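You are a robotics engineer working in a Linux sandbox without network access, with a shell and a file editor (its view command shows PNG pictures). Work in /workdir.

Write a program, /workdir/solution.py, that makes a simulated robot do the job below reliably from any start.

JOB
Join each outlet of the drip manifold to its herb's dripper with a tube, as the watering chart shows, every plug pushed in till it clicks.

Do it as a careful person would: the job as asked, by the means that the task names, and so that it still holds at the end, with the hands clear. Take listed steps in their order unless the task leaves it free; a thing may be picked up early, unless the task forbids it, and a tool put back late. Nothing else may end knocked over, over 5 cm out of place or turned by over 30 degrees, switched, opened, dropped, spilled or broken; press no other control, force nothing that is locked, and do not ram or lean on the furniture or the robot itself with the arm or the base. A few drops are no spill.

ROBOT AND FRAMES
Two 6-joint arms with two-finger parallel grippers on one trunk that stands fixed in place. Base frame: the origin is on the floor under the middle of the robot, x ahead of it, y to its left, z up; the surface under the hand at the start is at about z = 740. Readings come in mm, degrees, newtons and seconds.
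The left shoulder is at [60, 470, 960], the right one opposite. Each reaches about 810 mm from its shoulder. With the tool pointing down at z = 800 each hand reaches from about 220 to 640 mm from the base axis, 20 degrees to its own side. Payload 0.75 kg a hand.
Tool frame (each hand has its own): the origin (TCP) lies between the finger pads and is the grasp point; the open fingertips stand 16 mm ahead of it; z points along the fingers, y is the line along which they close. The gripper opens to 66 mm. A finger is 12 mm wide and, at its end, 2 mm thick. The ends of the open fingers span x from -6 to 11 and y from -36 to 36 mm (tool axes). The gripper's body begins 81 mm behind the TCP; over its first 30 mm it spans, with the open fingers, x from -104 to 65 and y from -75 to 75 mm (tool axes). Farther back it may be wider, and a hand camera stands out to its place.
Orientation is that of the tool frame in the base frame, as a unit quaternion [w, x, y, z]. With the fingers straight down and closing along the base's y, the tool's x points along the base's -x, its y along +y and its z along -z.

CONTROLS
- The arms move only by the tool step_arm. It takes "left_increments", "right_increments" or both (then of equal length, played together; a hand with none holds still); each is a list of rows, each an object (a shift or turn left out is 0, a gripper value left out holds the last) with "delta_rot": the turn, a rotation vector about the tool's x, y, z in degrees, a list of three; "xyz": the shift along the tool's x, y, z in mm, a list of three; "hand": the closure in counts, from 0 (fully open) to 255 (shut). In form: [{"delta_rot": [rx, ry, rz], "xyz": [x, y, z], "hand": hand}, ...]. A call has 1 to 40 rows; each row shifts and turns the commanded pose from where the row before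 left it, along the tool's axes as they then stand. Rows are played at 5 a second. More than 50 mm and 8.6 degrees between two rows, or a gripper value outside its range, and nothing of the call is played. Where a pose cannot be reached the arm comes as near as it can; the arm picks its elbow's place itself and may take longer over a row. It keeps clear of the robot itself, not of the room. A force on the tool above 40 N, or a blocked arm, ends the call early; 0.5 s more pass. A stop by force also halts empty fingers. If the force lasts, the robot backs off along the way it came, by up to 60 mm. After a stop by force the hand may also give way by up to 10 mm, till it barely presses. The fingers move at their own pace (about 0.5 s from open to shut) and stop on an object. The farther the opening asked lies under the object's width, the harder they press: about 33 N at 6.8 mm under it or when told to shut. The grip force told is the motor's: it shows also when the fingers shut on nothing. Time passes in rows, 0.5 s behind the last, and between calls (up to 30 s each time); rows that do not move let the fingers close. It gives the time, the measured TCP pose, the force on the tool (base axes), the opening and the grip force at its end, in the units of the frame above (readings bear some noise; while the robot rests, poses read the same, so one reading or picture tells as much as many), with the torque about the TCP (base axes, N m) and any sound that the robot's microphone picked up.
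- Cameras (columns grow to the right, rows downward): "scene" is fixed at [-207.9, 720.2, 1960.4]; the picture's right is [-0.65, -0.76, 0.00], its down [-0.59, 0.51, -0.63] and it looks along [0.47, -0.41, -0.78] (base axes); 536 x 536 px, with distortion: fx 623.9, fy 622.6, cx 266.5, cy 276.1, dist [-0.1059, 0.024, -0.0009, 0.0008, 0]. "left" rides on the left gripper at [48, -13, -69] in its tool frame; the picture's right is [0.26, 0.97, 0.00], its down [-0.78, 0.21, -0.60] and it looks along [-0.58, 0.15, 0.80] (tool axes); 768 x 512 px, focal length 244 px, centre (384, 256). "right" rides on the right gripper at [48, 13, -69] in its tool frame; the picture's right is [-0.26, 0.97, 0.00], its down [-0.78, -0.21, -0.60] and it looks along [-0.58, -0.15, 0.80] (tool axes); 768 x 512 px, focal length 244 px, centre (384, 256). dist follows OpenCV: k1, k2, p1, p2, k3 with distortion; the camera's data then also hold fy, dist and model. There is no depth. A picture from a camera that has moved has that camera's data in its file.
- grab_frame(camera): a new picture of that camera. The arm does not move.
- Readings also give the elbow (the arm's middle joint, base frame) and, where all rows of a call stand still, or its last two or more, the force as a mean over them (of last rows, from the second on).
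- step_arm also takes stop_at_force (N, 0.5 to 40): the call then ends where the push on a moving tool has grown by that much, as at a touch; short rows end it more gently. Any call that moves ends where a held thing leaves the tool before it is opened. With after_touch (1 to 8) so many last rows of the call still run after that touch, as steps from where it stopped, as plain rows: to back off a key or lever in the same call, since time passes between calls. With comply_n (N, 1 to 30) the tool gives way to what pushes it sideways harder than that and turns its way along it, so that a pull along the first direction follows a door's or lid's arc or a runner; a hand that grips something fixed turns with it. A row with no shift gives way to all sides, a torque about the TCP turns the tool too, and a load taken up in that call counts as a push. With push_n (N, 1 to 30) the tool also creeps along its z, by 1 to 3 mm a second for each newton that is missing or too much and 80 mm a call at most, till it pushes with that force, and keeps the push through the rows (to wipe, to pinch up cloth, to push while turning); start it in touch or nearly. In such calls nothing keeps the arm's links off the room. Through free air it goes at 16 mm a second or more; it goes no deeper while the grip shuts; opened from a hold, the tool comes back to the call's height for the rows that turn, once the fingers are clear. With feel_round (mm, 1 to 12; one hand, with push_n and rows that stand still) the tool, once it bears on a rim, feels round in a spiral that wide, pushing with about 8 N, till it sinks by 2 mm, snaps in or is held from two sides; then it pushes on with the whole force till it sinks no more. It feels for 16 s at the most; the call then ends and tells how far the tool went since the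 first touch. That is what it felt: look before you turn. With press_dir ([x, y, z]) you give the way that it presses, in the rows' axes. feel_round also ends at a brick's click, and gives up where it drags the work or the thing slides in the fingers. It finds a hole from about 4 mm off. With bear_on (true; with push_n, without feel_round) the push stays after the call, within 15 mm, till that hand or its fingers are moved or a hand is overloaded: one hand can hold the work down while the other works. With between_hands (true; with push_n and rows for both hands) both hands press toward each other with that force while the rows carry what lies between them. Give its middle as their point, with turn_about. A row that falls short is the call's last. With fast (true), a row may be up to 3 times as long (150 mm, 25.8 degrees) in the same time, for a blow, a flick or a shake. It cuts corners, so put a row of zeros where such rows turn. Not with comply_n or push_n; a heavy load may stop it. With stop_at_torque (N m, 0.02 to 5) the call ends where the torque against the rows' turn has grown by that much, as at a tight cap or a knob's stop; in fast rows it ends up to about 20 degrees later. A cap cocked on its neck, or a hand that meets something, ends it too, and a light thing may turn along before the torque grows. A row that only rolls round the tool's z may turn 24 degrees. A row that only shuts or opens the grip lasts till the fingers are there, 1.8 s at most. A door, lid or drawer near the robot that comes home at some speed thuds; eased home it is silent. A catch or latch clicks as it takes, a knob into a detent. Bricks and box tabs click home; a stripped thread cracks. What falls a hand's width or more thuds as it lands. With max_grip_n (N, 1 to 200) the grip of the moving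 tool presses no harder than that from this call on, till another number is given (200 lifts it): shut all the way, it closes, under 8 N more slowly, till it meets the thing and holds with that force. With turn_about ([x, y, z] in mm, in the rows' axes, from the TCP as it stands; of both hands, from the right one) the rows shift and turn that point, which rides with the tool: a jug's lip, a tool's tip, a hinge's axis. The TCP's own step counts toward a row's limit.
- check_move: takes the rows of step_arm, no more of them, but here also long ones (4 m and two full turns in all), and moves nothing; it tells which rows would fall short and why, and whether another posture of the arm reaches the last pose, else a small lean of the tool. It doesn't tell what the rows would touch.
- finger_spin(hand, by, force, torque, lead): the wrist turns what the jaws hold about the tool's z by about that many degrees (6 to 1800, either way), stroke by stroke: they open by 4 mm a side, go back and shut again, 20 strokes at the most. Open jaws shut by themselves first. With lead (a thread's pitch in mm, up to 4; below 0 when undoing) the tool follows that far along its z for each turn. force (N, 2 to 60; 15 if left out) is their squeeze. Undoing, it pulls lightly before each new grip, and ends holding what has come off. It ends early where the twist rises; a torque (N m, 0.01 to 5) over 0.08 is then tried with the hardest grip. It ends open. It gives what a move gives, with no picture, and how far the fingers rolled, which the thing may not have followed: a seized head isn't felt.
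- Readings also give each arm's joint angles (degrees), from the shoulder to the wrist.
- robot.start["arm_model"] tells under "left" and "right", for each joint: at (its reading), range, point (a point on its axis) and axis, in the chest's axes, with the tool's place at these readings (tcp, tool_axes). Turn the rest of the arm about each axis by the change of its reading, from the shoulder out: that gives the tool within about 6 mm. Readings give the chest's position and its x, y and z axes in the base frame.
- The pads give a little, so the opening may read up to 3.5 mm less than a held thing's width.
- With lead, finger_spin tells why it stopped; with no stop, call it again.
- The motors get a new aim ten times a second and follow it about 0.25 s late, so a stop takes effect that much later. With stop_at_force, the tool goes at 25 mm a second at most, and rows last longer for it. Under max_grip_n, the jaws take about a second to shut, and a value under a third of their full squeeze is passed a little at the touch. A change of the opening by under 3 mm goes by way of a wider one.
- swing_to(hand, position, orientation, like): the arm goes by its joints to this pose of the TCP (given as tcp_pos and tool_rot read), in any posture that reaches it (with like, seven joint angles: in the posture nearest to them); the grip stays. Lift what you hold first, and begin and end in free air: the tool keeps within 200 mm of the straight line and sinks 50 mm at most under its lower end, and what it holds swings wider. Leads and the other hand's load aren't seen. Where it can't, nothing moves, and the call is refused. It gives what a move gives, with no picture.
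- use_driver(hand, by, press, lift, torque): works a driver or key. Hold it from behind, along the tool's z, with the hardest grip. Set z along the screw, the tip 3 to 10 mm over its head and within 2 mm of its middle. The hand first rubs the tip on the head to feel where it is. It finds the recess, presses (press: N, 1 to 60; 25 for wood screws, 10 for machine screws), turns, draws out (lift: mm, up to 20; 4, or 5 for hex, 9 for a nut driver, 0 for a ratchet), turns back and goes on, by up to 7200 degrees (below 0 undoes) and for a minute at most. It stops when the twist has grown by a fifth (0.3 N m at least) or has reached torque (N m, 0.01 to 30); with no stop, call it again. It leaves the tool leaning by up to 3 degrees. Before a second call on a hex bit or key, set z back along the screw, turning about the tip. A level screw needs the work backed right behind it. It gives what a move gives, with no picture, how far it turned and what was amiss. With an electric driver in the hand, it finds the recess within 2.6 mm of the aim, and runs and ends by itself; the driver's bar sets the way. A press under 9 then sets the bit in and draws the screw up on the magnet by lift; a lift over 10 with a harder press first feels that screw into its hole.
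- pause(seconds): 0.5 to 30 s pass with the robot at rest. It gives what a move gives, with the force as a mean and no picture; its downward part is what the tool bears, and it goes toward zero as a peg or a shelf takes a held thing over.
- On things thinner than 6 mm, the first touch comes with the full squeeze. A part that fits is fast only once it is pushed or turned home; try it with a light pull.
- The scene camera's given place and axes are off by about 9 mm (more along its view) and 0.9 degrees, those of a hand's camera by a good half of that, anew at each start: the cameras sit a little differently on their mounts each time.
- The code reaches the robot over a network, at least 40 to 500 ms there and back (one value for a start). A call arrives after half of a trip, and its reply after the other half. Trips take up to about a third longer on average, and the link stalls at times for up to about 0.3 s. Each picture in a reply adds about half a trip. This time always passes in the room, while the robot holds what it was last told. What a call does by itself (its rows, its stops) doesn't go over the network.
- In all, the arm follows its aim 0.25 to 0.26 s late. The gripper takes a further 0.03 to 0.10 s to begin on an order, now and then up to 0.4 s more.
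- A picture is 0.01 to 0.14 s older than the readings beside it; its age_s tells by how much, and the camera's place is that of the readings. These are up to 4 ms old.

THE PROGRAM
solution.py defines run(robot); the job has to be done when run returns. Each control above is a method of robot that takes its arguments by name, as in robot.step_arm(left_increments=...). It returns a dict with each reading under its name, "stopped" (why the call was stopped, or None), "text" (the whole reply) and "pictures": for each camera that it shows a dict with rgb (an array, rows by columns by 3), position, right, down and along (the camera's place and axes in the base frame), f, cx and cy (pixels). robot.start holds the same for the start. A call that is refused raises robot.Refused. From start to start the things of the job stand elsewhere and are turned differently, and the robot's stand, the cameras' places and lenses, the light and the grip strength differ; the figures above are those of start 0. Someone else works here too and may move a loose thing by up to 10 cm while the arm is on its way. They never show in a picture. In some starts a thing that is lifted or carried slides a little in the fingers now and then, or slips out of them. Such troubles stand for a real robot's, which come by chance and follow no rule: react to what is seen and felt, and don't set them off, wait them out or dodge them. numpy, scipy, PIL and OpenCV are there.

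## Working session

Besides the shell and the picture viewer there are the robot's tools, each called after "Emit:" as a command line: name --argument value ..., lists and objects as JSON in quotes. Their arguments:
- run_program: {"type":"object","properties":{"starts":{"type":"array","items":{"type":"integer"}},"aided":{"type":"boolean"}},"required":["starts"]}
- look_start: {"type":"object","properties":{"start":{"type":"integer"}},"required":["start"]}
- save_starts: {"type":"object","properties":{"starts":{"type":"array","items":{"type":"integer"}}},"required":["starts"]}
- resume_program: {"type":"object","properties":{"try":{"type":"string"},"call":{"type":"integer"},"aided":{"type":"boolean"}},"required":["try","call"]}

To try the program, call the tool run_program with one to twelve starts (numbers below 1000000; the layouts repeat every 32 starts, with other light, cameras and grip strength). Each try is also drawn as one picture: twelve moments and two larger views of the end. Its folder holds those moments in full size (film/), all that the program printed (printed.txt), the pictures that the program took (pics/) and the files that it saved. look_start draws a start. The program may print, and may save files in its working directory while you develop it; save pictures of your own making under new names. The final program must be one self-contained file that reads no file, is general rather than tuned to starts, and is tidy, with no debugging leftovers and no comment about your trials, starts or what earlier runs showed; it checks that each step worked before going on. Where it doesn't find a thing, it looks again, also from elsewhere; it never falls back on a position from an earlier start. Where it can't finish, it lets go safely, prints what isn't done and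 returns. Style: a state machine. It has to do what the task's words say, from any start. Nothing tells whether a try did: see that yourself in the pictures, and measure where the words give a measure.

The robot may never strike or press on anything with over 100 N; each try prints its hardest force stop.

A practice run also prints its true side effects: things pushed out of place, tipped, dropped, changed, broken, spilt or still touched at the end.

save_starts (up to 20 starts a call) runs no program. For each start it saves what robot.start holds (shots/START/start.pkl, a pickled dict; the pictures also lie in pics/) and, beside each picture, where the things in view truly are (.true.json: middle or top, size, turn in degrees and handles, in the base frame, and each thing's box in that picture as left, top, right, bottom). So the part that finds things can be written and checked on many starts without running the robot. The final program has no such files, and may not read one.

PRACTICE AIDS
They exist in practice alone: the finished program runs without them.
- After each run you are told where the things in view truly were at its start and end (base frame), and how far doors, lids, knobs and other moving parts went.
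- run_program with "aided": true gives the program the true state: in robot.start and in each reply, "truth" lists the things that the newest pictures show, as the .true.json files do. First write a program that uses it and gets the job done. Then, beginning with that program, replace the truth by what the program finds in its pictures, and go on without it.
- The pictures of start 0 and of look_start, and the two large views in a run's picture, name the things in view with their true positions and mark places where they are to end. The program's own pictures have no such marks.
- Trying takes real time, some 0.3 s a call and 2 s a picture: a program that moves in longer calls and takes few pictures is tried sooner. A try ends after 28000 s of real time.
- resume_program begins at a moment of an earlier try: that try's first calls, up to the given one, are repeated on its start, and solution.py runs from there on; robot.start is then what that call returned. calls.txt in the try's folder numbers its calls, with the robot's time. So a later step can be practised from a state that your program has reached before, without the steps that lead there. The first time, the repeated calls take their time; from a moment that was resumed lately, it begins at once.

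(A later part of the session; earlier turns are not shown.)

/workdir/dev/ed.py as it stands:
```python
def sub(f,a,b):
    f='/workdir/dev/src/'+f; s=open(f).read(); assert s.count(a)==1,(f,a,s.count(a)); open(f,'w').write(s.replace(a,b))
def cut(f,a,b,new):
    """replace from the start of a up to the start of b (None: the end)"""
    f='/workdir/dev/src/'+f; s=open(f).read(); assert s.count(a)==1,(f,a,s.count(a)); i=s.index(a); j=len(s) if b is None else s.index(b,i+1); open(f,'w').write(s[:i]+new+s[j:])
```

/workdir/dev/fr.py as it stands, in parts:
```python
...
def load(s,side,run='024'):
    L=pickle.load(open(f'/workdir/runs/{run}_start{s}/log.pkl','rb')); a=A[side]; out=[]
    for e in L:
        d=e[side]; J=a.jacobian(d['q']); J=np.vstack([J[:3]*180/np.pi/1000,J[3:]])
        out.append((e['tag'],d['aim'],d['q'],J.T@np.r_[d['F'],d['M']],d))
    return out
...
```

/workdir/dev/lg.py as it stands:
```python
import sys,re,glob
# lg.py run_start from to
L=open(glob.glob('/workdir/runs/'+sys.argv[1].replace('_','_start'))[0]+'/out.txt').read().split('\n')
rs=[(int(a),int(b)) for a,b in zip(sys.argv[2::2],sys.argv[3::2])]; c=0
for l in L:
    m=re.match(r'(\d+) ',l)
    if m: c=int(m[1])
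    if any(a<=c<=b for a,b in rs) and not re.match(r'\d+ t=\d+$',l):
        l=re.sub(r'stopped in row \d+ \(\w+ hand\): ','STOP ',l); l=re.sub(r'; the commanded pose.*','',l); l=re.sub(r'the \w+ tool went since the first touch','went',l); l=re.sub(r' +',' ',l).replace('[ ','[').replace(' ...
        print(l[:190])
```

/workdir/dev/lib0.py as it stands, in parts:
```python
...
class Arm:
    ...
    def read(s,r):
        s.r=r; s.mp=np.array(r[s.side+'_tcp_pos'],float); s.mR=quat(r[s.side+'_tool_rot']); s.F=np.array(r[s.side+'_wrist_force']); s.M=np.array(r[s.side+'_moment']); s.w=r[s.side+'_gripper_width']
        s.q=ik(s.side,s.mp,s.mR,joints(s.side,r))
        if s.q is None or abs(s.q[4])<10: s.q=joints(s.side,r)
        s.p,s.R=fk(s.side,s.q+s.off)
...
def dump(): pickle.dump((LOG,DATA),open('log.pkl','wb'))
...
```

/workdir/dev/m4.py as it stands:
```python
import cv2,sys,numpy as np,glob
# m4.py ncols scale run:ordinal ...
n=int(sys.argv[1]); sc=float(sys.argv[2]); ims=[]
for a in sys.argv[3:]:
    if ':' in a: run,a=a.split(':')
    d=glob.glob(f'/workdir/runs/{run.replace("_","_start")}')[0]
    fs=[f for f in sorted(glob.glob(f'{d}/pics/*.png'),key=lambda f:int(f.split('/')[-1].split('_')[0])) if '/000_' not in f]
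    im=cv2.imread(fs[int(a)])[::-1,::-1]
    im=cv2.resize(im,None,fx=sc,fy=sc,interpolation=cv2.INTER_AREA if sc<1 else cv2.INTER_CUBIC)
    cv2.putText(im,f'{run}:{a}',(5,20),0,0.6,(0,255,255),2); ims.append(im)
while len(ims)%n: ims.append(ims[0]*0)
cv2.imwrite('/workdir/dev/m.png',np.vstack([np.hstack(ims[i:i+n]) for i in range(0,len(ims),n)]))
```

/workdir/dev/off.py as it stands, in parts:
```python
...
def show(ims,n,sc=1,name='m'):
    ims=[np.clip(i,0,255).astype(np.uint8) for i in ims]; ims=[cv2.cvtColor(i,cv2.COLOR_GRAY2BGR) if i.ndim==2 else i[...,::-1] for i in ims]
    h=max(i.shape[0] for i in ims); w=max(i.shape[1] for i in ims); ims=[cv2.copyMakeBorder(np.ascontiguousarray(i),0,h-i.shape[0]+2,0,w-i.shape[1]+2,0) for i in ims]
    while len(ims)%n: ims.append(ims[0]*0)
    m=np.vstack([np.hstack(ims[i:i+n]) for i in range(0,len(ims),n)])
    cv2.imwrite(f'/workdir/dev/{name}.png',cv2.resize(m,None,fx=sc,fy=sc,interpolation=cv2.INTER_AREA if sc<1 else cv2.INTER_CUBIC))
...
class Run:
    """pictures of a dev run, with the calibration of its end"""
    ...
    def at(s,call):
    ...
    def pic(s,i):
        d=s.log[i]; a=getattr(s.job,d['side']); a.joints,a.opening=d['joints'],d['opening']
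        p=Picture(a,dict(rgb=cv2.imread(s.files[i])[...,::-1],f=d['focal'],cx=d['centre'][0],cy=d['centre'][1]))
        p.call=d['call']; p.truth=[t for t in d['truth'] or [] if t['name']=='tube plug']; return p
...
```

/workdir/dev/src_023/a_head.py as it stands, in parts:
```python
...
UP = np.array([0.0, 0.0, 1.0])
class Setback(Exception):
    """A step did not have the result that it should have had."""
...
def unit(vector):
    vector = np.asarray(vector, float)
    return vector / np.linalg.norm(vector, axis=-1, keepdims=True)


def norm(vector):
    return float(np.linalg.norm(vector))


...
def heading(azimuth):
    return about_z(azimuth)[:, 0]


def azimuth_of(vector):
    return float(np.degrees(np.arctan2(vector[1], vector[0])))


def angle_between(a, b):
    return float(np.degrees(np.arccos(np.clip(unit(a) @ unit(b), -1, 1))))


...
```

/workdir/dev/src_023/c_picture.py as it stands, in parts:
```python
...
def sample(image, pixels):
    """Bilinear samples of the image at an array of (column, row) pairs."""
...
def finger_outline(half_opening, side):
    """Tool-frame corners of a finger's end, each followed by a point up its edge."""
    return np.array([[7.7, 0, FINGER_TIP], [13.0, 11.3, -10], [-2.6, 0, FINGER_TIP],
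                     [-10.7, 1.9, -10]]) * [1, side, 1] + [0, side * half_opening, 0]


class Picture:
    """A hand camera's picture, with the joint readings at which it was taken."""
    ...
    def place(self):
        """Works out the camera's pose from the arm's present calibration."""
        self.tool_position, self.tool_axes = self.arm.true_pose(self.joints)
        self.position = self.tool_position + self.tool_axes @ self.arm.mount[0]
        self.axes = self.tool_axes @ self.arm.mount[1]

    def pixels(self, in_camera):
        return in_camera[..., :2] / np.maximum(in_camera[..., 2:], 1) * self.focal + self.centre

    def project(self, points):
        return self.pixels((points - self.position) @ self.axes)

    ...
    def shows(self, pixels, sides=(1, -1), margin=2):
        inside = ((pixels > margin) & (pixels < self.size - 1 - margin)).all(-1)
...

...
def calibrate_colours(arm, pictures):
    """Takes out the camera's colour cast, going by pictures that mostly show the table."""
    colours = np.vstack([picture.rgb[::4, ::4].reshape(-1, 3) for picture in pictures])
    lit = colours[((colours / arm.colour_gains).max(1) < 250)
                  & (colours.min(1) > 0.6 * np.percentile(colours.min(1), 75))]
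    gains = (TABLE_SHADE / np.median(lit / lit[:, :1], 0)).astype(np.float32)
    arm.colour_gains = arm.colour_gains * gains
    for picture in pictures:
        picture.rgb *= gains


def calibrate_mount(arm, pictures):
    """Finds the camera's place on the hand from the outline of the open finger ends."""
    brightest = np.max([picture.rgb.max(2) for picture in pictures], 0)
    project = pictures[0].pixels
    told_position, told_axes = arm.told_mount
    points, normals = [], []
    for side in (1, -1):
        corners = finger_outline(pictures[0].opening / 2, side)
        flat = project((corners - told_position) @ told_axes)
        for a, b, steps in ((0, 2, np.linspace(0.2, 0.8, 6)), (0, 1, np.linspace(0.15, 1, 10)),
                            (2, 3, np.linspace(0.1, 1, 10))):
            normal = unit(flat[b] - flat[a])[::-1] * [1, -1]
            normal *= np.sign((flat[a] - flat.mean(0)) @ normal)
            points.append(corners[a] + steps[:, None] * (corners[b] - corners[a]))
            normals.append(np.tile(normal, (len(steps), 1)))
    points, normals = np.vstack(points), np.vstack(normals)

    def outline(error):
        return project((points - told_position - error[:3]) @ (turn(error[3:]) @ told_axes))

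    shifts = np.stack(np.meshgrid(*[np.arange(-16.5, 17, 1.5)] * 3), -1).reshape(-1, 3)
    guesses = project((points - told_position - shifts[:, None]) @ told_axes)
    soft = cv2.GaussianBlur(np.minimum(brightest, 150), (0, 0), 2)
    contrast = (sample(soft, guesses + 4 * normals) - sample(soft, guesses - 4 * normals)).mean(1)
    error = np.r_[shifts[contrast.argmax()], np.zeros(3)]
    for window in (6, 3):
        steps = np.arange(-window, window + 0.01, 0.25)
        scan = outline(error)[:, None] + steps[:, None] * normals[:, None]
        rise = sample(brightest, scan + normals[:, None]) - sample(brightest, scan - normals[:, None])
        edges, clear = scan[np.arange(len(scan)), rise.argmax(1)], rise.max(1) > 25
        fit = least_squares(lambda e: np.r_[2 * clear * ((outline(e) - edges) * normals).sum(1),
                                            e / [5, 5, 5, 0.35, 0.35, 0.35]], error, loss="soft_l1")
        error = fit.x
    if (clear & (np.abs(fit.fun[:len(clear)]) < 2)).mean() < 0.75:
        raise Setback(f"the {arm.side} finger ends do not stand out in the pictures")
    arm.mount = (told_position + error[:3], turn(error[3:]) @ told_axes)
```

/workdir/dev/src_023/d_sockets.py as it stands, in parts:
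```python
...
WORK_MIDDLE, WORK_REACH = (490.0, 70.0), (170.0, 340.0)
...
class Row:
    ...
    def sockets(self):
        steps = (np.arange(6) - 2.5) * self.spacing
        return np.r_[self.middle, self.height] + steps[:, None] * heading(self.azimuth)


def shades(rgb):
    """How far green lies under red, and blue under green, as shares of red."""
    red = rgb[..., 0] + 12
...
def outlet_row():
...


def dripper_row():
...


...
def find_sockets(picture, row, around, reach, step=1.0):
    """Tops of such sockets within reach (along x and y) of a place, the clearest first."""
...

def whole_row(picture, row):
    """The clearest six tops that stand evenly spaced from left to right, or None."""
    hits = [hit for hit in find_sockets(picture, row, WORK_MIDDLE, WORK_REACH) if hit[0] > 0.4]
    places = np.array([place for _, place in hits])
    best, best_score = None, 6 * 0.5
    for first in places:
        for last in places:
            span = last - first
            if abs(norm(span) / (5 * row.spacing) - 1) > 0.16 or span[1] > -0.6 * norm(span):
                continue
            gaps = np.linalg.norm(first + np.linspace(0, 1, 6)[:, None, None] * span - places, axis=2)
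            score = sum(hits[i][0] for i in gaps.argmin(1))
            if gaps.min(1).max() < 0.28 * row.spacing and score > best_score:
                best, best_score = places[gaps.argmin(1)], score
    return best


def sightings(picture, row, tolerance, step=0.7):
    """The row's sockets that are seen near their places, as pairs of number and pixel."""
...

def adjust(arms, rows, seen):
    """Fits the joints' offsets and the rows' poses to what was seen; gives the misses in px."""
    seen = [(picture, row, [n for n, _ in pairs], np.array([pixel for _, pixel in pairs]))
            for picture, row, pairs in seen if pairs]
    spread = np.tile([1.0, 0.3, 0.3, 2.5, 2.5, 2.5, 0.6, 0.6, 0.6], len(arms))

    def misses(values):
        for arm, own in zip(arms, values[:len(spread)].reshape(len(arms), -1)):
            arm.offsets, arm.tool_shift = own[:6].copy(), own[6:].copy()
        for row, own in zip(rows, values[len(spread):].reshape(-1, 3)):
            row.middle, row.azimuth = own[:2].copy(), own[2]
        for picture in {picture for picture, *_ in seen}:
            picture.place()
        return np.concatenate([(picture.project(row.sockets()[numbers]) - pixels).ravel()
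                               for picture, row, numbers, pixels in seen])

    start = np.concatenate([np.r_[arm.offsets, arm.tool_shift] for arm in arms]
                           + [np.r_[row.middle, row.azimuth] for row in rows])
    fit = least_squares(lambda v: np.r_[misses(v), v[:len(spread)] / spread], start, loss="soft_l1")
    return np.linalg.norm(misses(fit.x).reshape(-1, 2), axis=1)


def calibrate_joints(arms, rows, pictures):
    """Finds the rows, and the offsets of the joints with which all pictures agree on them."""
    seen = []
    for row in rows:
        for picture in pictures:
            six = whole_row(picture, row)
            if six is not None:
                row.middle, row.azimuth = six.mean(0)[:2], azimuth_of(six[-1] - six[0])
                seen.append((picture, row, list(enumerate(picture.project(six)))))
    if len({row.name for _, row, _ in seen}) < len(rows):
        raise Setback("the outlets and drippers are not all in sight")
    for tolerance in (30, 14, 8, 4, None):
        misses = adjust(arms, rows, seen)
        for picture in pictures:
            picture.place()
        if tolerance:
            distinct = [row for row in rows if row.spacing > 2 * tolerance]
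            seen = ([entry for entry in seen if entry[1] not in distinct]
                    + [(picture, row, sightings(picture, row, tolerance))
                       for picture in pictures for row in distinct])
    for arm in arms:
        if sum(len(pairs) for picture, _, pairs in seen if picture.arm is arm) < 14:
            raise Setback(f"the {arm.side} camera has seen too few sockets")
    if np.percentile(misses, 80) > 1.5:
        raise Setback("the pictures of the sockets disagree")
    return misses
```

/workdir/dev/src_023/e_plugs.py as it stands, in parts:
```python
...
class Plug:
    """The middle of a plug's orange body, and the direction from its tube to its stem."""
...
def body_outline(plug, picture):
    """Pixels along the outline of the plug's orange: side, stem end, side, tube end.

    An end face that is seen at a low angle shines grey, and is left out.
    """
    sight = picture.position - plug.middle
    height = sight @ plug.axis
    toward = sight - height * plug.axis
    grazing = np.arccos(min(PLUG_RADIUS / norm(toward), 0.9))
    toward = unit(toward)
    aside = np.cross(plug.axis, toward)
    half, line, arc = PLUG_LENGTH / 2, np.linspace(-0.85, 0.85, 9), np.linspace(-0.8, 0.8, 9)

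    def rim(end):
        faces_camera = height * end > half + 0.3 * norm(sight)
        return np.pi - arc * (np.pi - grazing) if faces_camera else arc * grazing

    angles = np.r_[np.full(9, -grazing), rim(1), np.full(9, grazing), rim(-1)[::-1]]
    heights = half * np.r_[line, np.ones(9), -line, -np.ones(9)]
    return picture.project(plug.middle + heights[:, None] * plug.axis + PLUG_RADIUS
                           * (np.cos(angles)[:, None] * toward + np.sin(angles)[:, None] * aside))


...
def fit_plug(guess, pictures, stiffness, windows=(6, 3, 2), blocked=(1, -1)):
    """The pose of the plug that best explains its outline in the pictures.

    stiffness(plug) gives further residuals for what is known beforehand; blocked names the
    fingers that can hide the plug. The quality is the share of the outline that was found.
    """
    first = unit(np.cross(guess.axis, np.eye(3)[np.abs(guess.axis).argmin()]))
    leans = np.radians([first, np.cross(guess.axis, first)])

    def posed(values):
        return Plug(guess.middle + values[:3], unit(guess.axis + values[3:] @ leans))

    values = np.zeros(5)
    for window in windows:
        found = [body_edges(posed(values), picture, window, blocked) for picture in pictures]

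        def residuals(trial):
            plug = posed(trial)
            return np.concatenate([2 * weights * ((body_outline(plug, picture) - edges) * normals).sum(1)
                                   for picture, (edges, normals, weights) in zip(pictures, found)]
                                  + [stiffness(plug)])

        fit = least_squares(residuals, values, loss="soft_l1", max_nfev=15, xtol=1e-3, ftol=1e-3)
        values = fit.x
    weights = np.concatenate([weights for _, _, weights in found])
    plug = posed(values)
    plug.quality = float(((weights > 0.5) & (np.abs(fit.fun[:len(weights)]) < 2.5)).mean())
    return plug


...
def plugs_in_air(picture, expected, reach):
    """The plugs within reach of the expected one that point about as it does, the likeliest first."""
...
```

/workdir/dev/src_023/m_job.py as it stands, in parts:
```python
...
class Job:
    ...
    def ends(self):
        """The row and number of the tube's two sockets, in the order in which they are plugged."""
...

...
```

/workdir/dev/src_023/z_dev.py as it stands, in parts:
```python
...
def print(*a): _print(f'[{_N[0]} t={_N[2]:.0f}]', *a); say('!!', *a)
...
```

```bash
cd /workdir/dev; python lg.py 023_5 430 462 | cut -c1-170; python lg.py 023_2 480 496 | cut -c1-170
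```

```text
430 t=606 l1 [428 156 828] F=[-1 1 1] w=12.8
431 t=611 l5 [431 156 812] F=[-1 2 1] w=12.8 went: [1.8, 0.3, -5.5] heard: snap STOP sank
 PUSH l o snap before [1.9 0.2 5.9] after [4.8 0.2 -11.1] [5.6 0.5 10.8] 50 az 3
432 t=612 l1 [431 157 811] F=[0 1 0] w=26.7
433 t=614 l5 [390 156 820] F=[2 -3 -3] w=26.7
434 t=615 l2 [329 154 859] F=[1 -3 -3] w=26.7
== CHOOSE call 434 outlet 3 real 2008
== FETCH call 434 outlet 1 real 2008
435 t=623 l36 [343 342 1030] F=[-2 1 -2] w=26.7
436 t=624 r1 [276 50 1022] F=[0 0 1] w=66.0
437 t=627 r14 [390 -255 999] F=[-3 -3 -3] w=66.0
438 PIC 119 right
 plan_pick [413.6 -56.6 746.7] [-87 -49 0] q=0.97 none
 plan_pick [395.4 -23.5 746.8] [-88 -47 0] q=0.94 -> [451.9 -18.1 742.7] tail 64.0 open 15.0 cost 3.5 z [39. 7. -92.]
439 t=629 r3 [498 -250 1000] F=[-4 -3 -1] w=66.0
440 PIC 120 right
441 t=632 r11 [412 -14 846] F=[-3 -5 1] w=66.0
442 PIC 121 right
 plan_pick [395.3 -18.9 746.9] [-88 -47 0] q=1.00 none
 plan_pick [413.2 -52.2 746.9] [-88 -48 0] q=1.00 none
!! FETCH: the tube is not where it was
== RECOVER call 442 outlet 1 real 2026
444 t=634 l1 [344 342 1032] F=[-2 0 0] w=26.7
445 t=635 r1 [414 -13 846] F=[-2 -4 1] w=66.0
446 t=639 r15 [351 -248 1034] F=[3 3 1] w=66.0
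== FETCH call 446 outlet 1 real 2031
447 t=639 r1 [350 -248 1034] F=[2 3 1] w=66.0
!! FETCH: the right arm has no way to [305. 15. 1040.]
== RECOVER call 447 outlet 1 real 2032
449 t=642 l1 [344 341 1032] F=[-1 0 0] w=26.7
450 t=642 r1 [350 -248 1034] F=[2 3 1] w=66.0
== FETCH call 450 outlet 1 real 2035
451 t=643 r1 [350 -249 1034] F=[4 2 1] w=66.0
452 t=645 r8 [365 -48 1040] F=[-5 -8 -3] w=66.0
453 PIC 122 right
 plan_pick [396.9 -20.3 747. ] [-88 -48 0] q=0.92 none
 plan_pick [414.7 -53.8 747. ] [-87 -49 0] q=0.94 none
454 t=647 r3 [463 -83 1055] F=[-7 -7 -4] w=66.0
455 PIC 123 right
 plan_pick [417.1 -52.6 746.9] [-87 -49 1] q=1.00 none
 plan_pick [398.8 -19.4 746.9] [-87 -50 0] q=0.97 none
456 t=648 r1 [464 -82 1055] F=[-4 -4 -2] w=66.0
457 t=650 r7 [417 -284 1025] F=[5 3 1] w=66.0
458 PIC 124 right
 plan_pick [412.5 -55.9 746.7] [-87 -49 0] q=0.92 none
 plan_pick [394.7 -22.4 746.6] [-88 -47 0] q=0.92 -> [448.7 -14.7 742.7] tail 60.0 open 15.0 cost 3.5 z [38. 10. -92.]
459 t=652 r3 [521 -283 1023] F=[-4 -3 -1] w=66.0
460 PIC 125 right
461 t=654 r11 [411 -13 844] F=[-3 -6 2] w=66.0
462 PIC 126 right
 plan_pick [395.1 -19.2 746.5] [-88 -47 1] q=1.00 none
 plan_pick [412.9 -52.2 746.6] [-87 -48 1] q=1.00 none
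!! FETCH: the tube is not where it was
== RECOVER call 462 outlet 1 real 2052
480 t=753 l2 [315 80 865] F=[2 -3 -3] w=27.5
== CHOOSE call 480 outlet 3 real 2343
== FETCH call 480 outlet 1 real 2343
481 t=761 l37 [344 348 1029] F=[-3 2 -1] w=27.5
482 t=762 r1 [335 -256 1035] F=[0 0 0] w=65.5
483 t=764 r3 [375 -252 999] F=[-3 -2 -1] w=65.5
484 PIC 139 right
 plan_pick [335.1 -227.3 747. ] [-52 -86 -1] q=0.97 -> [360.9 -177.6 743.4] tail 56.0 open 24.0 cost 0.1 z [0. 0. -100.]
 plan_pick [418.2 -324.3 746.9] [-45 -89 -1] q=0.94 -> [448. -276.8 743.2] tail 56.0 open 24.0 cost 0.2 z [0. 0. -100.]
485 t=766 r8 [361 -178 852] F=[-3 -2 1] w=65.5
486 PIC 140 right
 plan_pick [336.4 -226.4 747.3] [-55 -83 -7] q=0.78 -> [363.8 -177.7 747.2] tail 56.0 open 24.0 cost 0.9 z [0. 0. -100.]
487 t=768 r2 [363 -178 790] F=[0 0 2] w=65.5
488 PIC 141 right
 plan_pick [336.7 -226.1 747.5] [-56 -83 0] q=0.56 -> [364.9 -177.9 743.6] tail 56.0 open 24.0 cost 1.8 z [0. 0. -100.]
489 t=769 r1 [363 -179 788] F=[0 0 2] w=24.0
490 t=770 r2 [367 -176 773] F=[-2 -3 1] w=24.0
491 t=771 r1 [365 -179 771] F=[3 3 -2] w=24.0
492 t=772 r1 [367 -178 773] F=[0 0 -2] w=24.0
 settled [0.5 -0.1 -0.2]
493 t=775 r13 [369 -178 758] F=[-2 1 1] w=24.2 STOP the force on the tool changed by as much as was asked
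494 t=776 r1 [366 -180 758] F=[-1 -1 0] w=0.0
!! FETCH: the fingers have not shut on one tube
== RECOVER call 494 outlet 1 real 2368
496 t=778 l1 [346 347 1031] F=[0 0 0] w=27.5
```

```bash
cd /workdir/dev; python m4.py 2 0.8 023_5:121 122 023_2:140 141
```

```text
(no output)
```

View /workdir/dev/m.png

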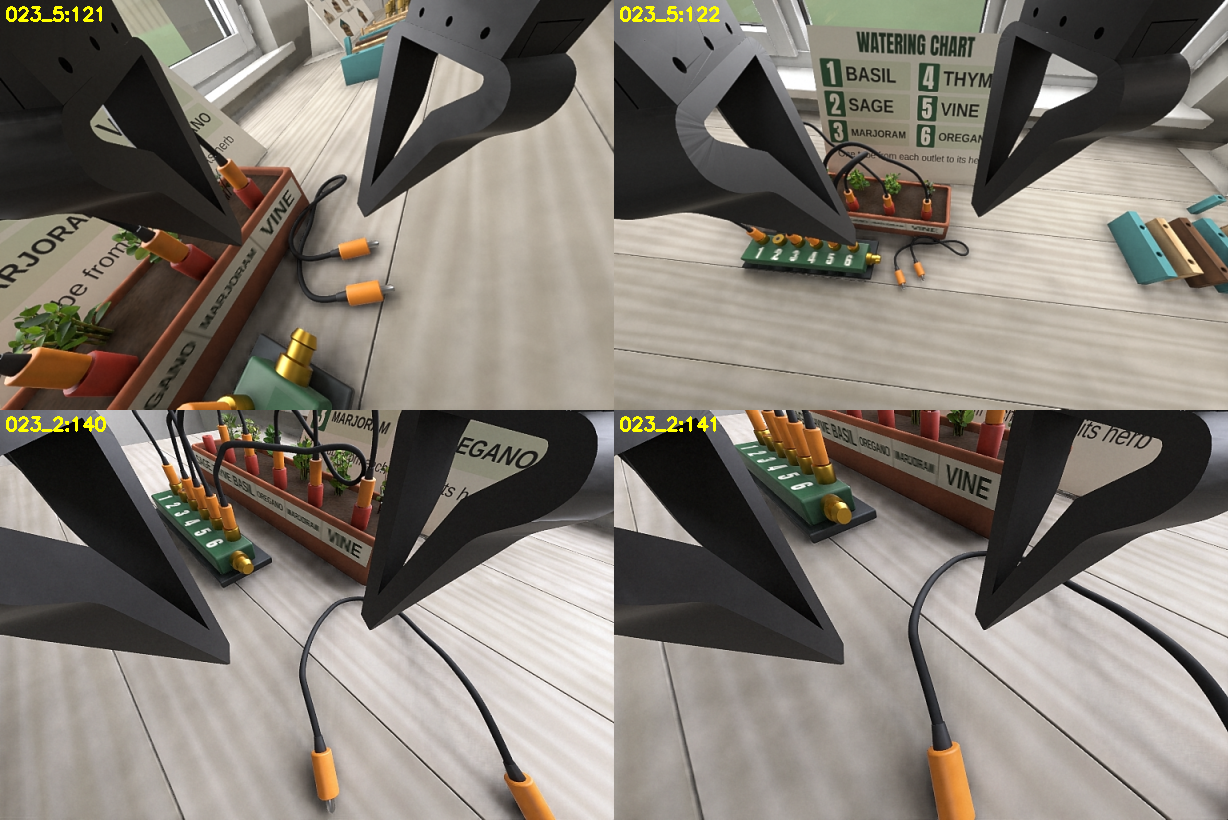

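```bash
cd /workdir/dev; python m4.py 3 0.55 023_9:4 5 6 9 10 11 023_8:1 3 0; cat > a4.py <<'E'
exec(open('off.py').read())
R=Run('023_start9')
for i in list(range(0,12))+list(range(39,51)):
    p=R.pic(i); p.arm.offsets=np.zeros(6); p.arm.tool_shift=np.zeros(3); p.place()
    print(i,p.arm.side,[(r.name,whole_row(p,r) is not None,[round(h[0],2) for h in find_sockets(p,r,WORK_MIDDLE,WORK_REACH)][:7]) for r in (outlet_row(),dripper_row())])
E
python a4.py
```

```text
0 right [('outlet', False, [0.37, 0.33]), ('dripper', False, [0.67])]
1 left [('outlet', False, [0.42]), ('dripper', False, [])]
2 right [('outlet', False, [0.66, 0.63, 0.62, 0.6, 0.59, 0.35, 0.32]), ('dripper', False, [0.8, 0.78, 0.74, 0.72, 0.7])]
3 left [('outlet', False, [0.7, 0.64, 0.55, 0.48]), ('dripper', False, [0.78, 0.75, 0.53])]
4 right [('outlet', False, [0.69, 0.61, 0.59, 0.5, 0.44, 0.34, 0.33]), ('dripper', False, [0.77, 0.75, 0.72, 0.67, 0.39])]
5 right [('outlet', False, [0.65, 0.57, 0.45, 0.44, 0.44, 0.43, 0.37]), ('dripper', False, [0.59, 0.56, 0.56, 0.48, 0.47, 0.33])]
6 right [('outlet', False, [0.42, 0.35]), ('dripper', False, [0.64, 0.64, 0.64, 0.64, 0.52, 0.31])]
7 right [('outlet', False, [0.64, 0.48, 0.44, 0.43, 0.4, 0.38, 0.31]), ('dripper', False, [0.39, 0.35, 0.35])]
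8 right [('outlet', False, []), ('dripper', False, [0.55, 0.54, 0.44, 0.33])]
9 left [('outlet', False, [0.77, 0.66, 0.52, 0.51, 0.47, 0.4, 0.34]), ('dripper', False, [0.7, 0.68, 0.62, 0.6, 0.36, 0.35])]
10 left [('outlet', True, [0.81, 0.77, 0.76, 0.71, 0.69, 0.67, 0.35]), ('dripper', False, [0.7, 0.69, 0.68])]
11 left [('outlet', False, [0.82, 0.78, 0.72, 0.57, 0.4, 0.34, 0.31]), ('dripper', False, [0.81, 0.77, 0.76, 0.73, 0.69, 0.37, 0.35])]
39 right [('outlet', False, [0.31]), ('dripper', False, [0.6])]
40 left [('outlet', False, []), ('dripper', False, [0.53])]
41 right [('outlet', True, [0.66, 0.66, 0.65, 0.65, 0.58, 0.56, 0.31]), ('dripper', False, [])]
42 left [('outlet', True, [0.84, 0.76, 0.7, 0.63, 0.62, 0.61]), ('dripper', False, [0.72, 0.64, 0.55])]
43 right [('outlet', False, [0.75, 0.67, 0.6, 0.51, 0.44, 0.39, 0.35]), ('dripper', False, [0.76, 0.72, 0.71, 0.66, 0.51])]
44 right [('outlet', False, [0.61, 0.5, 0.47, 0.45, 0.42, 0.4, 0.33]), ('dripper', False, [0.6, 0.57, 0.56, 0.53, 0.53, 0.49, 0.31])]
45 right [('outlet', False, [0.7, 0.7, 0.35, 0.32, 0.3]), ('dripper', True, [0.64, 0.61, 0.61, 0.61, 0.6, 0.5, 0.42])]
46 right [('outlet', True, [0.75, 0.68, 0.52, 0.45, 0.44, 0.41, 0.32]), ('dripper', False, [0.5, 0.49, 0.41, 0.37])]
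47 right [('outlet', False, []), ('dripper', False, [0.61, 0.54, 0.49])]
48 left [('outlet', True, [0.82, 0.77, 0.77, 0.65, 0.53, 0.52, 0.38]), ('dripper', False, [0.75, 0.72, 0.64, 0.63, 0.52, 0.31])]
49 left [('outlet', True, [0.75, 0.72, 0.72, 0.71, 0.7, 0.67, 0.37]), ('dripper', False, [0.63, 0.6, 0.6])]
50 left [('outlet', True, [0.83, 0.81, 0.81, 0.81, 0.75, 0.74, 0.37]), ('dripper', False, [0.77, 0.7, 0.69, 0.69, 0.65, 0.34, 0.3])]
```

View /workdir/dev/m.png

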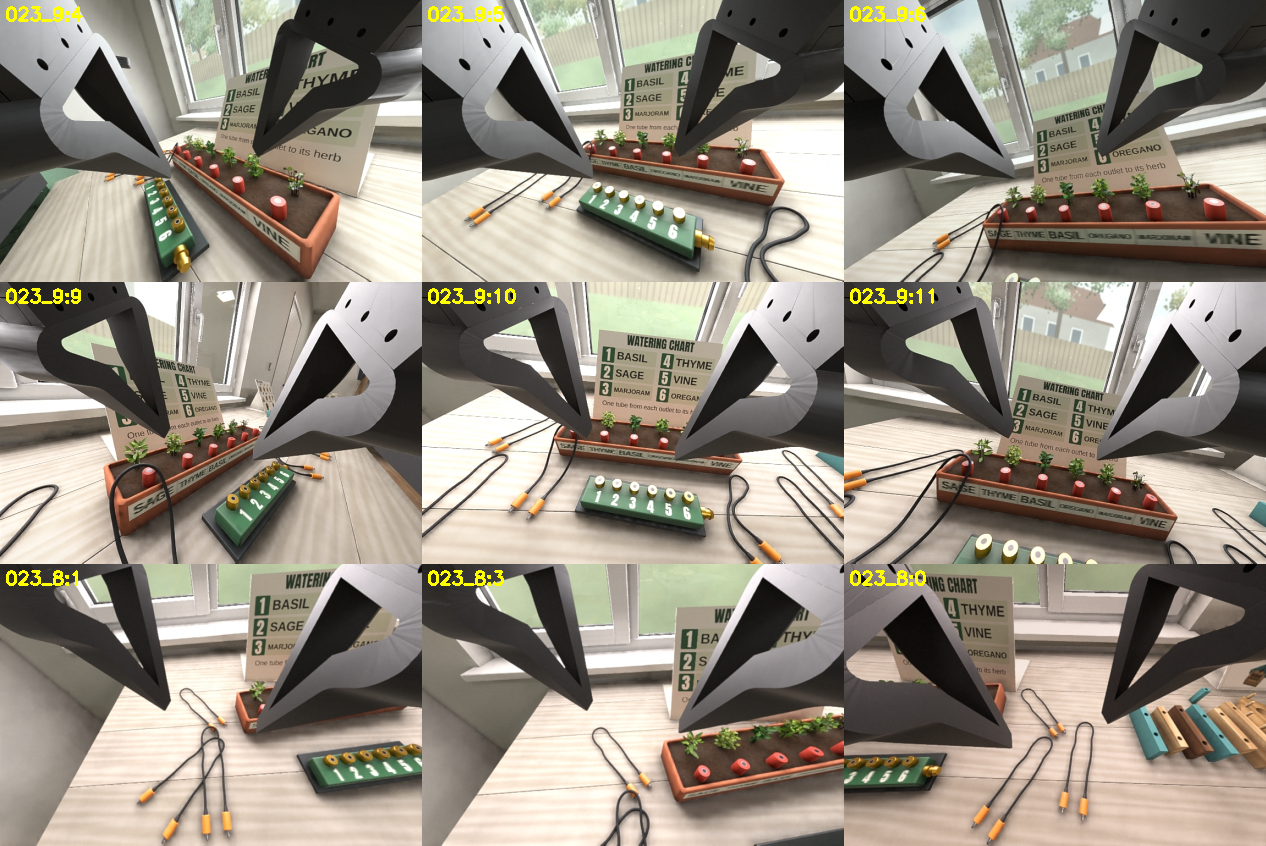

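```bash
cd /workdir/dev; cat > a5.py <<'E'
exec(open('off.py').read())
ims=[]
for s,side in ((8,'left'),(8,'right'),(9,'left')):
    R=Run(f'023_start{s}'); a=getattr(R.job,side)
    P=[R.pic(i) for i in range(13) if R.log[i]['side']==side]
    print(s,side,a.mount[0]-a.told_mount[0])
    b=np.max([p.rgb.max(2) for p in P[:2]],0)
    w=np.max([cv2.GaussianBlur(p.rgb[...,0]-p.rgb[...,2],(0,0),1) for p in P],0)*5
    v=np.std([cv2.GaussianBlur(p.rgb,(0,0),.7) for p in P],0).mean(2)*3
    for im in (b,w,v):
        im=cv2.cvtColor(np.clip(im,0,255).astype(np.uint8),cv2.COLOR_GRAY2RGB)
        for sd in (1,-1):
            c=P[0].pixels((finger_outline(P[0].opening/2,sd)-a.mount[0])@a.mount[1])
            for q in c: cv2.circle(im,tuple(np.round(q).astype(int).tolist()),2,(255,0,0),-1)
        ims.append(im[150:350,200:600][::-1,::-1])
show(ims,3)
E
python a5.py
```

```text
8 left [0.65 3.35 9.39]
8 right [-4.36  1.75  1.88]
9 left [ 1.85 -0.91 -5.62]
```

View /workdir/dev/m.png

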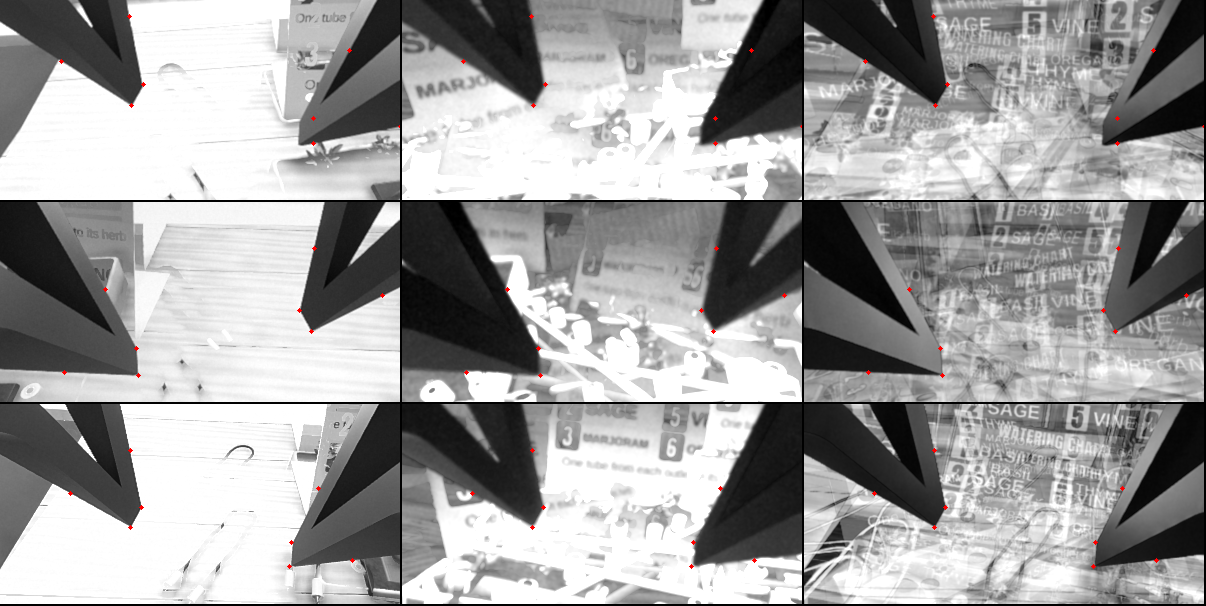

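```bash
cd /workdir/dev; cat > e3.py <<'E'
exec(open('ed.py').read())
f='c_picture.py'
sub(f,'''    """Finds the camera's place on the hand from the outline of the open finger ends."""
    brightest = np.max([picture.rgb.max(2) for picture in pictures], 0)
''','''    """Finds the camera's place on the hand from the outline of the open finger ends.

    The fingers are the only part that is grey in all pictures; that gives their rough outline.
    In the first two pictures they stand dark against the table, which gives the fine one.
    """
    warmest = np.max([cv2.GaussianBlur(picture.rgb[..., 0] - picture.rgb[..., 2], (0, 0), 1)
                      for picture in pictures], 0)
    coloured = np.clip(8 * warmest, 0, 200)
    brightest = np.max([picture.rgb.max(2) for picture in pictures[:2]], 0)
''')
sub(f,"cv2.GaussianBlur(np.minimum(brightest, 150), (0, 0), 2)","cv2.GaussianBlur(coloured, (0, 0), 2)")
sub(f,"for window in (6, 3):","for image, window in ((coloured, 5), (brightest, 4), (brightest, 2.5)):")
sub(f,"sample(brightest, scan + normals[:, None]) - sample(brightest, scan - normals[:, None])","sample(image, scan + normals[:, None]) - sample(image, scan - normals[:, None])")
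sub(f,"rise.max(1) > 25","rise.max(1) > 15")
sub(f,"    if (clear & (np.abs(fit.fun[:len(clear)]) < 2)).mean() < 0.75:","    QQ.append((clear & (np.abs(fit.fun[:len(clear)]) < 2)).mean())\n    if (clear & (np.abs(fit.fun[:len(clear)]) < 2)).mean() < 0.7:")
f='d_sockets.py'
cut(f,'def whole_row','    places = ','''def whole_row(pictures, row):
    """The clearest six tops that stand evenly spaced from left to right, or None."""
    hits = [hit for picture in pictures for hit in find_sockets(picture, row, WORK_MIDDLE, WORK_REACH)
            if hit[0] > 0.4]
''')
cut(f,'def calibrate_joints',None,'''def calibrate_joints(arms, outlets, drippers, pictures):
    """Finds the rows, and the offsets of the joints with which all pictures agree on them.

    The outlets stand so close that only pictures of all six tell at first which is which.
    """
    seen = []
    for picture in pictures:
        picture.place()
        six = whole_row([picture], outlets)
        if six is not None:
            outlets.lay_along(six)
            seen.append((picture, outlets, list(enumerate(picture.project(six)))))
    if not seen:
        raise Setback("the outlets are not all in sight")
    adjust(arms, [outlets], pictures, seen)
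    six = whole_row(pictures, drippers)
    if six is None:
        raise Setback("the drippers are not all in sight")
    drippers.lay_along(six)
    for tolerance in (30, 30, 14, 8, 4):
        distinct = [row for row in (outlets, drippers) if row.spacing > 2 * tolerance]
        seen = ([entry for entry in seen if entry[1] not in distinct]
                + [(picture, row, sightings(picture, row, tolerance)) for picture in pictures for row in distinct])
        misses = adjust(arms, [outlets, drippers], pictures, seen)
    for arm in arms:
        if sum(len(pairs) for picture, _, pairs in seen if picture.arm is arm) < 14:
            raise Setback(f"the {arm.side} camera has seen too few sockets")
    if np.percentile(misses, 80) > 1.5:
        raise Setback("the pictures of the sockets disagree")


''')
sub(f,'def adjust(arms, rows, seen):','def adjust(arms, rows, pictures, seen):')
sub(f,'for picture in {picture for picture, *_ in seen}:','for picture in pictures:')
sub(f,'''        return np.r_[self.middle, self.height] + steps[:, None] * heading(self.azimuth)
''','''        return np.r_[self.middle, self.height] + steps[:, None] * heading(self.azimuth)

    def lay_along(self, tops):
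        self.middle, self.azimuth = tops.mean(0)[:2], azimuth_of(tops[-1] - tops[0])
''')
E
python e3.py; cat > a6.py <<'E'
exec(open('off.py').read())
QQ=[]; _adj=adjust; MM=[]
def adjust(*a): r=_adj(*a); MM.append(r); return r
for s in (0,1,2,3,5,6,7,8,9,10,11,12):
    R=Run(f'023_start{s}'); j=R.job; old={a.side:(a.mount[0].copy(),a.offsets.copy()) for a in (j.left,j.right)}; om=j.outlets.middle.copy(),j.drippers.middle.copy()
    P=[R.pic(i) for i in range(13)]; t0=time.time(); out=f'{s} '
    try:
        for a in (j.left,j.right):
            calibrate_mount(a,[p for p in P if p.arm is a]); a.offsets=np.zeros(6); a.tool_shift=np.zeros(3); out+=f'{a.mount[0]-old[a.side][0]} q={QQ[-1]:.2f} '
        calibrate_joints([j.right,j.left],j.outlets,j.drippers,[P[i] for i in (0,2,4,5,6,1,3,9,10,11)])
        out+=f'n={len(MM[-1])} {np.percentile(MM[-1],80):.2f} {j.outlets.middle-om[0]} {j.drippers.middle-om[1]} {time.time()-t0:.1f}s'
    except Setback as e: out+=str(e)
    print(out)
E
python a6.py
```

```text
0 [ 0.01 -0.09 -0.06] q=0.98 [-0.1   0.07  0.02] q=0.96 n=58 0.70 [-0.16 -0.01] [-0.16 -0.01] 2.7s
1 [ 0.01 -0.16  0.06] q=0.96 [-0.07  0.06 -0.02] q=1.00 n=60 0.55 [-0.12 -0.08] [-0.15 -0.11] 2.7s
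2 [0.06 0.05 0.11] q=0.98 [0.06 0.05 0.06] q=0.94 n=64 0.50 [ 1.3  -0.45] [ 0.15 -0.06] 2.8s
3 [ 0.05 -0.04  0.07] q=0.98 [ 0.03 -0.18 -0.02] q=0.98 n=75 0.55 [0.91 3.86] [0.26 0.07] 2.9s
5 [-0.09 -0.32  0.14] q=0.98 [0.03 0.01 0.12] q=1.00 n=67 1.41 [ 2.82 -0.3 ] [-0.45  0.26] 2.8s
6 [ 0.01  0.05 -0.05] q=0.98 [0.05 0.03 0.04] q=1.00 n=63 0.74 [0.03 0.06] [0.02 0.06] 2.6s
7 [-0.01  0.02 -0.04] q=1.00 [0.04 0.23 0.03] q=0.98 n=64 0.53 [-0.04  0.04] [-0.04  0.01] 2.7s
8 [ 1.71 -4.73 -6.53] q=1.00 [-0.02 -0.02  0.03] q=1.00 n=65 0.81 [-1.18  0.79] [-1.09  1.03] 2.9s
9 [-0.26 -0.71  1.22] q=1.00 [ 0.01  0.19 -0.32] q=0.88 n=64 0.55 [-2.34 -0.27] [-1.57 -0.35] 2.8s
10 [-0.01  0.    0.  ] q=1.00 [ 0.03 -0.04  0.  ] q=0.98 n=77 0.87 [-2.76 -3.31] [0.1  0.05] 3.0s
11 [ 0.02  0.14 -0.09] q=1.00 [ 0.05 -0.04  0.03] q=1.00 n=70 0.73 [2.21 4.88] [0.1 0.2] 2.7s
12 [-0.06  0.04 -0.06] q=1.00 [0.03 0.07 0.01] q=0.94 n=53 0.45 [-0.03 -0.  ] [-0.04  0.  ] 2.6s
```

```bash
cd /workdir/dev; cat > a7.py <<'E'
exec(open('off.py').read())
QQ=[]; _adj=adjust; MM=[]
def adjust(*a): r=_adj(*a); MM.append((r,a[3])); return r
for s in (5,10):
    R=Run(f'023_start{s}'); j=R.job; P=[R.pic(i) for i in range(13)]
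    for a in (j.left,j.right): a.offsets=np.zeros(6); a.tool_shift=np.zeros(3)
    calibrate_joints([j.right,j.left],j.outlets,j.drippers,[P[i] for i in (0,2,4,5,6,1,3,9,10,11)])
    print(j.left.offsets,j.right.offsets,j.left.tool_shift,j.right.tool_shift,j.outlets.middle,j.outlets.azimuth,j.drippers.middle,j.drippers.azimuth)
    for p,row,pairs in MM[-1][1]:
        if pairs: print(P.index(p),row.name,[(int(n),*(p.project(row.sockets()[n])-px).round(1).tolist()) for n,px in pairs])
    print([(t['name'],t['centre'],t.get('yaw')) for t in R.log[10]['truth'] if 'mani' in t['name'] or 'plant' in t['name']])
E
python a7.py
```

```text
[-0.81  0.29 -0.13  3.45  2.26  0.54] [-1.7  -0.55  0.58  5.19  1.38  0.27] [-0.14  0.07 -0.09] [ 0.49 -1.63 -0.11] [432.12 153.6 ] -88.66755928692587 [511.1  122.63] -91.63977459863224
0 outlet [(0, -1.9, 1.1), (1, -1.6, 1.2), (2, -1.6, 1.2), (3, -1.0, 1.5), (4, -0.6, 1.5), (5, -0.4, 1.6)]
2 outlet [(3, 1.0, -1.9), (4, 0.5, -1.4), (5, 0.5, -1.2)]
2 dripper [(2, 0.5, -1.8), (3, 0.5, -1.6), (4, 0.3, -1.4), (5, 0.2, -1.0)]
4 outlet [(4, -1.1, 0.6), (5, -1.1, 0.7)]
4 dripper [(3, -1.0, 0.3), (4, -1.1, 0.2), (5, -1.5, -0.2)]
5 outlet [(0, 0.5, -0.3), (1, 0.1, -0.4), (2, 0.1, -0.3), (3, 0.0, -0.1), (4, -0.1, -0.0), (5, -0.0, 0.1)]
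5 dripper [(2, 0.3, -0.2), (3, 0.3, 0.0), (4, 0.3, 0.0), (5, 0.4, 0.0)]
6 dripper [(1, -0.1, 0.3), (2, 0.1, 0.2), (3, 0.3, 0.3), (4, 0.2, 0.2), (5, -0.2, 0.3)]
3 outlet [(0, -0.5, -0.1), (1, -0.1, 0.0), (2, 0.4, 0.1), (3, 1.1, 0.3)]
3 dripper [(0, -0.7, 0.4), (1, -0.5, 0.1), (2, 0.0, -0.2), (3, 0.8, -0.6)]
9 outlet [(0, -0.2, -0.5), (1, -0.2, -0.2), (2, -0.1, -0.2), (3, -0.1, -0.2), (4, 0.0, -0.2), (5, 1.0, -0.3)]
9 dripper [(0, 0.2, 1.4), (1, -0.0, 0.6), (2, -0.1, 0.2), (3, -0.1, -0.2)]
10 outlet [(0, 0.2, 0.2), (1, 0.1, 0.1), (2, -0.0, -0.1), (3, -0.2, -0.3), (4, -0.3, -0.5), (5, -0.4, -0.7)]
10 dripper [(0, -0.5, 1.2), (1, -0.6, 0.7), (2, -0.8, 0.2), (3, -1.1, -0.3)]
11 dripper [(0, 2.0, -0.2), (1, 0.7, -0.2), (2, -0.1, -0.1), (3, -0.2, 0.0), (4, 0.1, 0.2), (5, 0.7, 0.4)]
[]
[ 2.04 -0.2  -0.08 -4.31  2.07  4.13] [-0.96 -0.16  0.16  3.33 -0.41 -1.24] [ 1.09  0.51 -0.65] [ 0.87  0.48 -2.59] [407.15  91.18] -98.8695779230701 [522.4   86.97] -89.71425687251183
0 outlet [(0, 1.2, 0.2), (1, 1.0, 0.4), (2, 0.6, 0.5), (3, 0.2, 0.6), (4, -0.1, 0.9), (5, -0.2, 0.9)]
2 dripper [(1, 0.6, 0.2), (2, 0.2, 0.3), (3, -0.2, 0.3), (4, -0.5, 0.5), (5, -0.5, 0.4)]
4 outlet [(1, 0.7, -0.1), (2, 0.6, 0.1), (3, 0.2, -0.1), (4, 0.1, -0.1), (5, -0.3, -0.1)]
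4 dripper [(3, 0.4, -0.4), (4, 0.2, -0.7), (5, -0.4, -1.1)]
5 outlet [(0, 0.2, -0.4), (1, -0.1, -0.4), (2, -0.5, -0.4), (3, -0.7, -0.2), (4, -1.0, -0.1), (5, -1.2, 0.1)]
5 dripper [(1, 0.4, -0.5), (2, 0.1, -0.4), (3, -0.1, -0.5), (4, -0.4, -0.6), (5, -0.3, -0.6)]
6 dripper [(0, 0.9, -0.0), (1, 0.4, 0.1), (2, 0.1, 0.2), (3, -0.1, 0.2), (4, 0.1, 0.3), (5, 0.9, 0.5)]
1 outlet [(0, 1.1, 0.8), (1, 1.0, 0.7), (2, 0.7, 0.6), (3, 0.4, 0.5), (4, 0.3, 0.3), (5, -0.3, 0.2)]
3 outlet [(0, 0.1, 0.4), (1, -0.3, 0.2), (2, -0.8, -0.1), (3, -1.3, -0.5)]
3 dripper [(0, 0.7, 0.5), (1, 0.6, 0.1), (2, 0.3, -0.3), (3, -0.3, -0.6), (4, -0.9, -0.8)]
9 outlet [(0, 0.5, -0.1), (1, 0.2, 0.0), (2, -0.1, 0.1), (3, -0.5, -0.1), (4, -0.4, 0.0), (5, -0.5, 0.2)]
9 dripper [(0, 1.1, 0.0), (1, 0.5, -0.2), (2, 0.0, -0.2), (3, -0.3, -0.2)]
10 outlet [(0, 0.7, 0.1), (1, 0.7, 0.1), (2, 0.6, -0.0), (3, 0.4, -0.0), (4, 0.0, -0.2), (5, -0.4, -0.4)]
10 dripper [(0, -0.4, -0.3), (1, -0.1, -0.4), (2, 0.0, -0.5), (3, 0.0, -0.5)]
11 dripper [(0, -1.3, -0.5), (1, -0.4, -0.1), (2, 0.0, 0.0), (3, 0.2, 0.3), (4, -0.1, 0.3), (5, -0.5, 0.6)]
[]
```

```bash
cd /workdir/dev; cat > e4.py <<'E'
exec(open('ed.py').read())
sub('c_picture.py',"    QQ.append((clear & (np.abs(fit.fun[:len(clear)]) < 2)).mean())\n","")
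sub('d_sockets.py',"np.percentile(misses, 80) > 1.5","np.percentile(misses, 80) > 2.5")
E
python e4.py; cat > mkair2.py <<'E'
exec(open('off.py').read())
import re
D=[]
for name in sys.argv[1:]:
    R=Run(name); L=open(R.dir+'/out.txt').read().split('\n')
    for k,l in enumerate(L):
        m=re.match(r'(\d+) PIC (\d+)',l)
        if m and 'plugs_in_air' in L[k+1]:
            j=R.at(int(m[1])); p=R.pic(int(m[2])); v=re.findall(r"\[([^][]*)\]",L[k+1].split('exp')[1]); e=Plug(np.fromstring(v[0],sep=' '),unit(np.fromstring(v[1],sep=' ')))
            t=min(p.truth,key=lambda t:norm(t['centre']-e.middle),default=None)
            if t and norm(t['centre']-e.middle)<80 and t['centre'][2]>860 and (not D or norm(D[-1][0]['position']-p.position)>8) and p.shows(p.project(np.array([t['centre']])),margin=10)[0]:
                D.append(({**p.__dict__,'arm':(p.arm.mount,p.arm.side),'rgb':p.rgb.astype(np.float16),'truth':None},t,e.axis,name,int(m[2])))
pickle.dump(D,open('air.pkl','wb')); print(len(D))
E
cat > air2.py <<'E'
exec(open('off.py').read())
class A: pass
E=[];miss=[]
for d,t,ax,name,i in pickle.load(open('air.pkl','rb')):
    p=Picture.__new__(Picture); p.__dict__.update(d); p.rgb=p.rgb.astype(np.float32); p.arm=A(); p.arm.mount,p.arm.side=d['arm']
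    c=np.array(t['centre'],float); f=plugs_in_air(p,Plug(c,ax),80)
    if not f or norm(f[0].middle-c)>60: miss.append(f'{name[4:]}:{i}'); continue
    e=f[0].middle-c; s=unit(f[0].middle-p.position)
    E.append([e@s,norm(e-(e@s)*s),angle_between(f[0].axis,-UP)-t['tilt'],f[0].quality,norm(c-p.position)])
E=np.array(E); print('miss',len(miss),miss)
for lo,hi in ((0,105),(105,125),(125,170),(170,400)):
    e=E[(E[:,-1]>lo)&(E[:,-1]<hi)]; print(len(e),'med',np.median(e,0)[:4],'sd',e.std(0)[:4],'max depth',np.abs(e[:,0]).max().round(1),'q5',np.percentile(e[:,3],[0,5]).round(2))
E
python mkair2.py 023_start{0,1,2,3,5,6,7,9,10,11,12}; time python air2.py
```

```text
345
miss 22 ['start0:70', 'start0:78', 'start0:85', 'start0:87', 'start6:16', 'start6:26', 'start6:27', 'start6:28', 'start6:29', 'start6:30', 'start6:76', 'start6:77', 'start6:79', 'start6:81', 'start6:83', 'start6:84', 'start7:42', 'start11:74', 'start11:77', 'start11:80', 'start11:89', 'start11:90']
100 med [0.94 2.56 0.17 0.89] sd [4.04 1.84 1.48 0.08] max depth 27.0 q5 [0.58 0.67]
76 med [ 1.46  2.65 -0.32  0.89] sd [4.01 3.45 4.42 0.08] max depth 17.8 q5 [0.56 0.69]
62 med [ 2.36  2.11 -2.04  0.89] sd [3.67 1.67 3.64 0.06] max depth 8.2 q5 [0.56 0.81]
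85 med [ 6.16  2.68 -3.67  0.89] sd [14.92  1.99  8.71  0.1 ] max depth 57.2 q5 [0.56 0.64]
real	0m24.591s
user	0m23.988s
sys	0m1.357s
```

```bash
cd /workdir/dev; cat > e5.py <<'E'
exec(open('ed.py').read())
f='e_plugs.py'
sub(f,"An end face that is seen at a low angle shines grey, and is left out.","An end face that does not face down shines grey when seen at a low angle, and is then left out.")
sub(f,"faces_camera = height * end > half + 0.3 * norm(sight)","faces_camera = height * end > half + 0.3 * norm(sight) * (end * plug.axis[2] > -0.4)")
sub(f,"    plug.quality = float(((weights > 0.5) & (np.abs(fit.fun[:len(weights)]) < 2.5)).mean())","    slack = max(2.5, 1.4 * pictures[0].focal / norm(plug.middle - pictures[0].position))\n    plug.quality = float(((weights > 0.5) & (np.abs(fit.fun[:len(weights)]) < slack)).mean())")
E
python e5.py; python air2.py; python m4.py 3 0.55 023_6:16 26 28 76 79 83 023_7:42 023_11:89 90
```

```text
miss 18 ['start0:70', 'start0:78', 'start0:85', 'start0:87', 'start6:16', 'start6:26', 'start6:27', 'start6:28', 'start6:29', 'start6:30', 'start6:76', 'start6:77', 'start6:79', 'start6:81', 'start6:83', 'start6:84', 'start7:42', 'start11:89']
100 med [0.94 2.55 0.21 0.92] sd [4.13 1.85 1.48 0.07] max depth 27.3 q5 [0.67 0.72]
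79 med [ 1.7   2.64 -0.31  0.89] sd [4.55 3.4  4.34 0.08] max depth 17.8 q5 [0.61 0.69]
62 med [ 2.38  2.11 -2.04  0.89] sd [3.99 1.67 4.87 0.06] max depth 13.4 q5 [0.56 0.81]
86 med [ 6.31  2.74 -3.28  0.89] sd [16.55  1.96  8.96  0.08] max depth 57.2 q5 [0.56 0.69]
```

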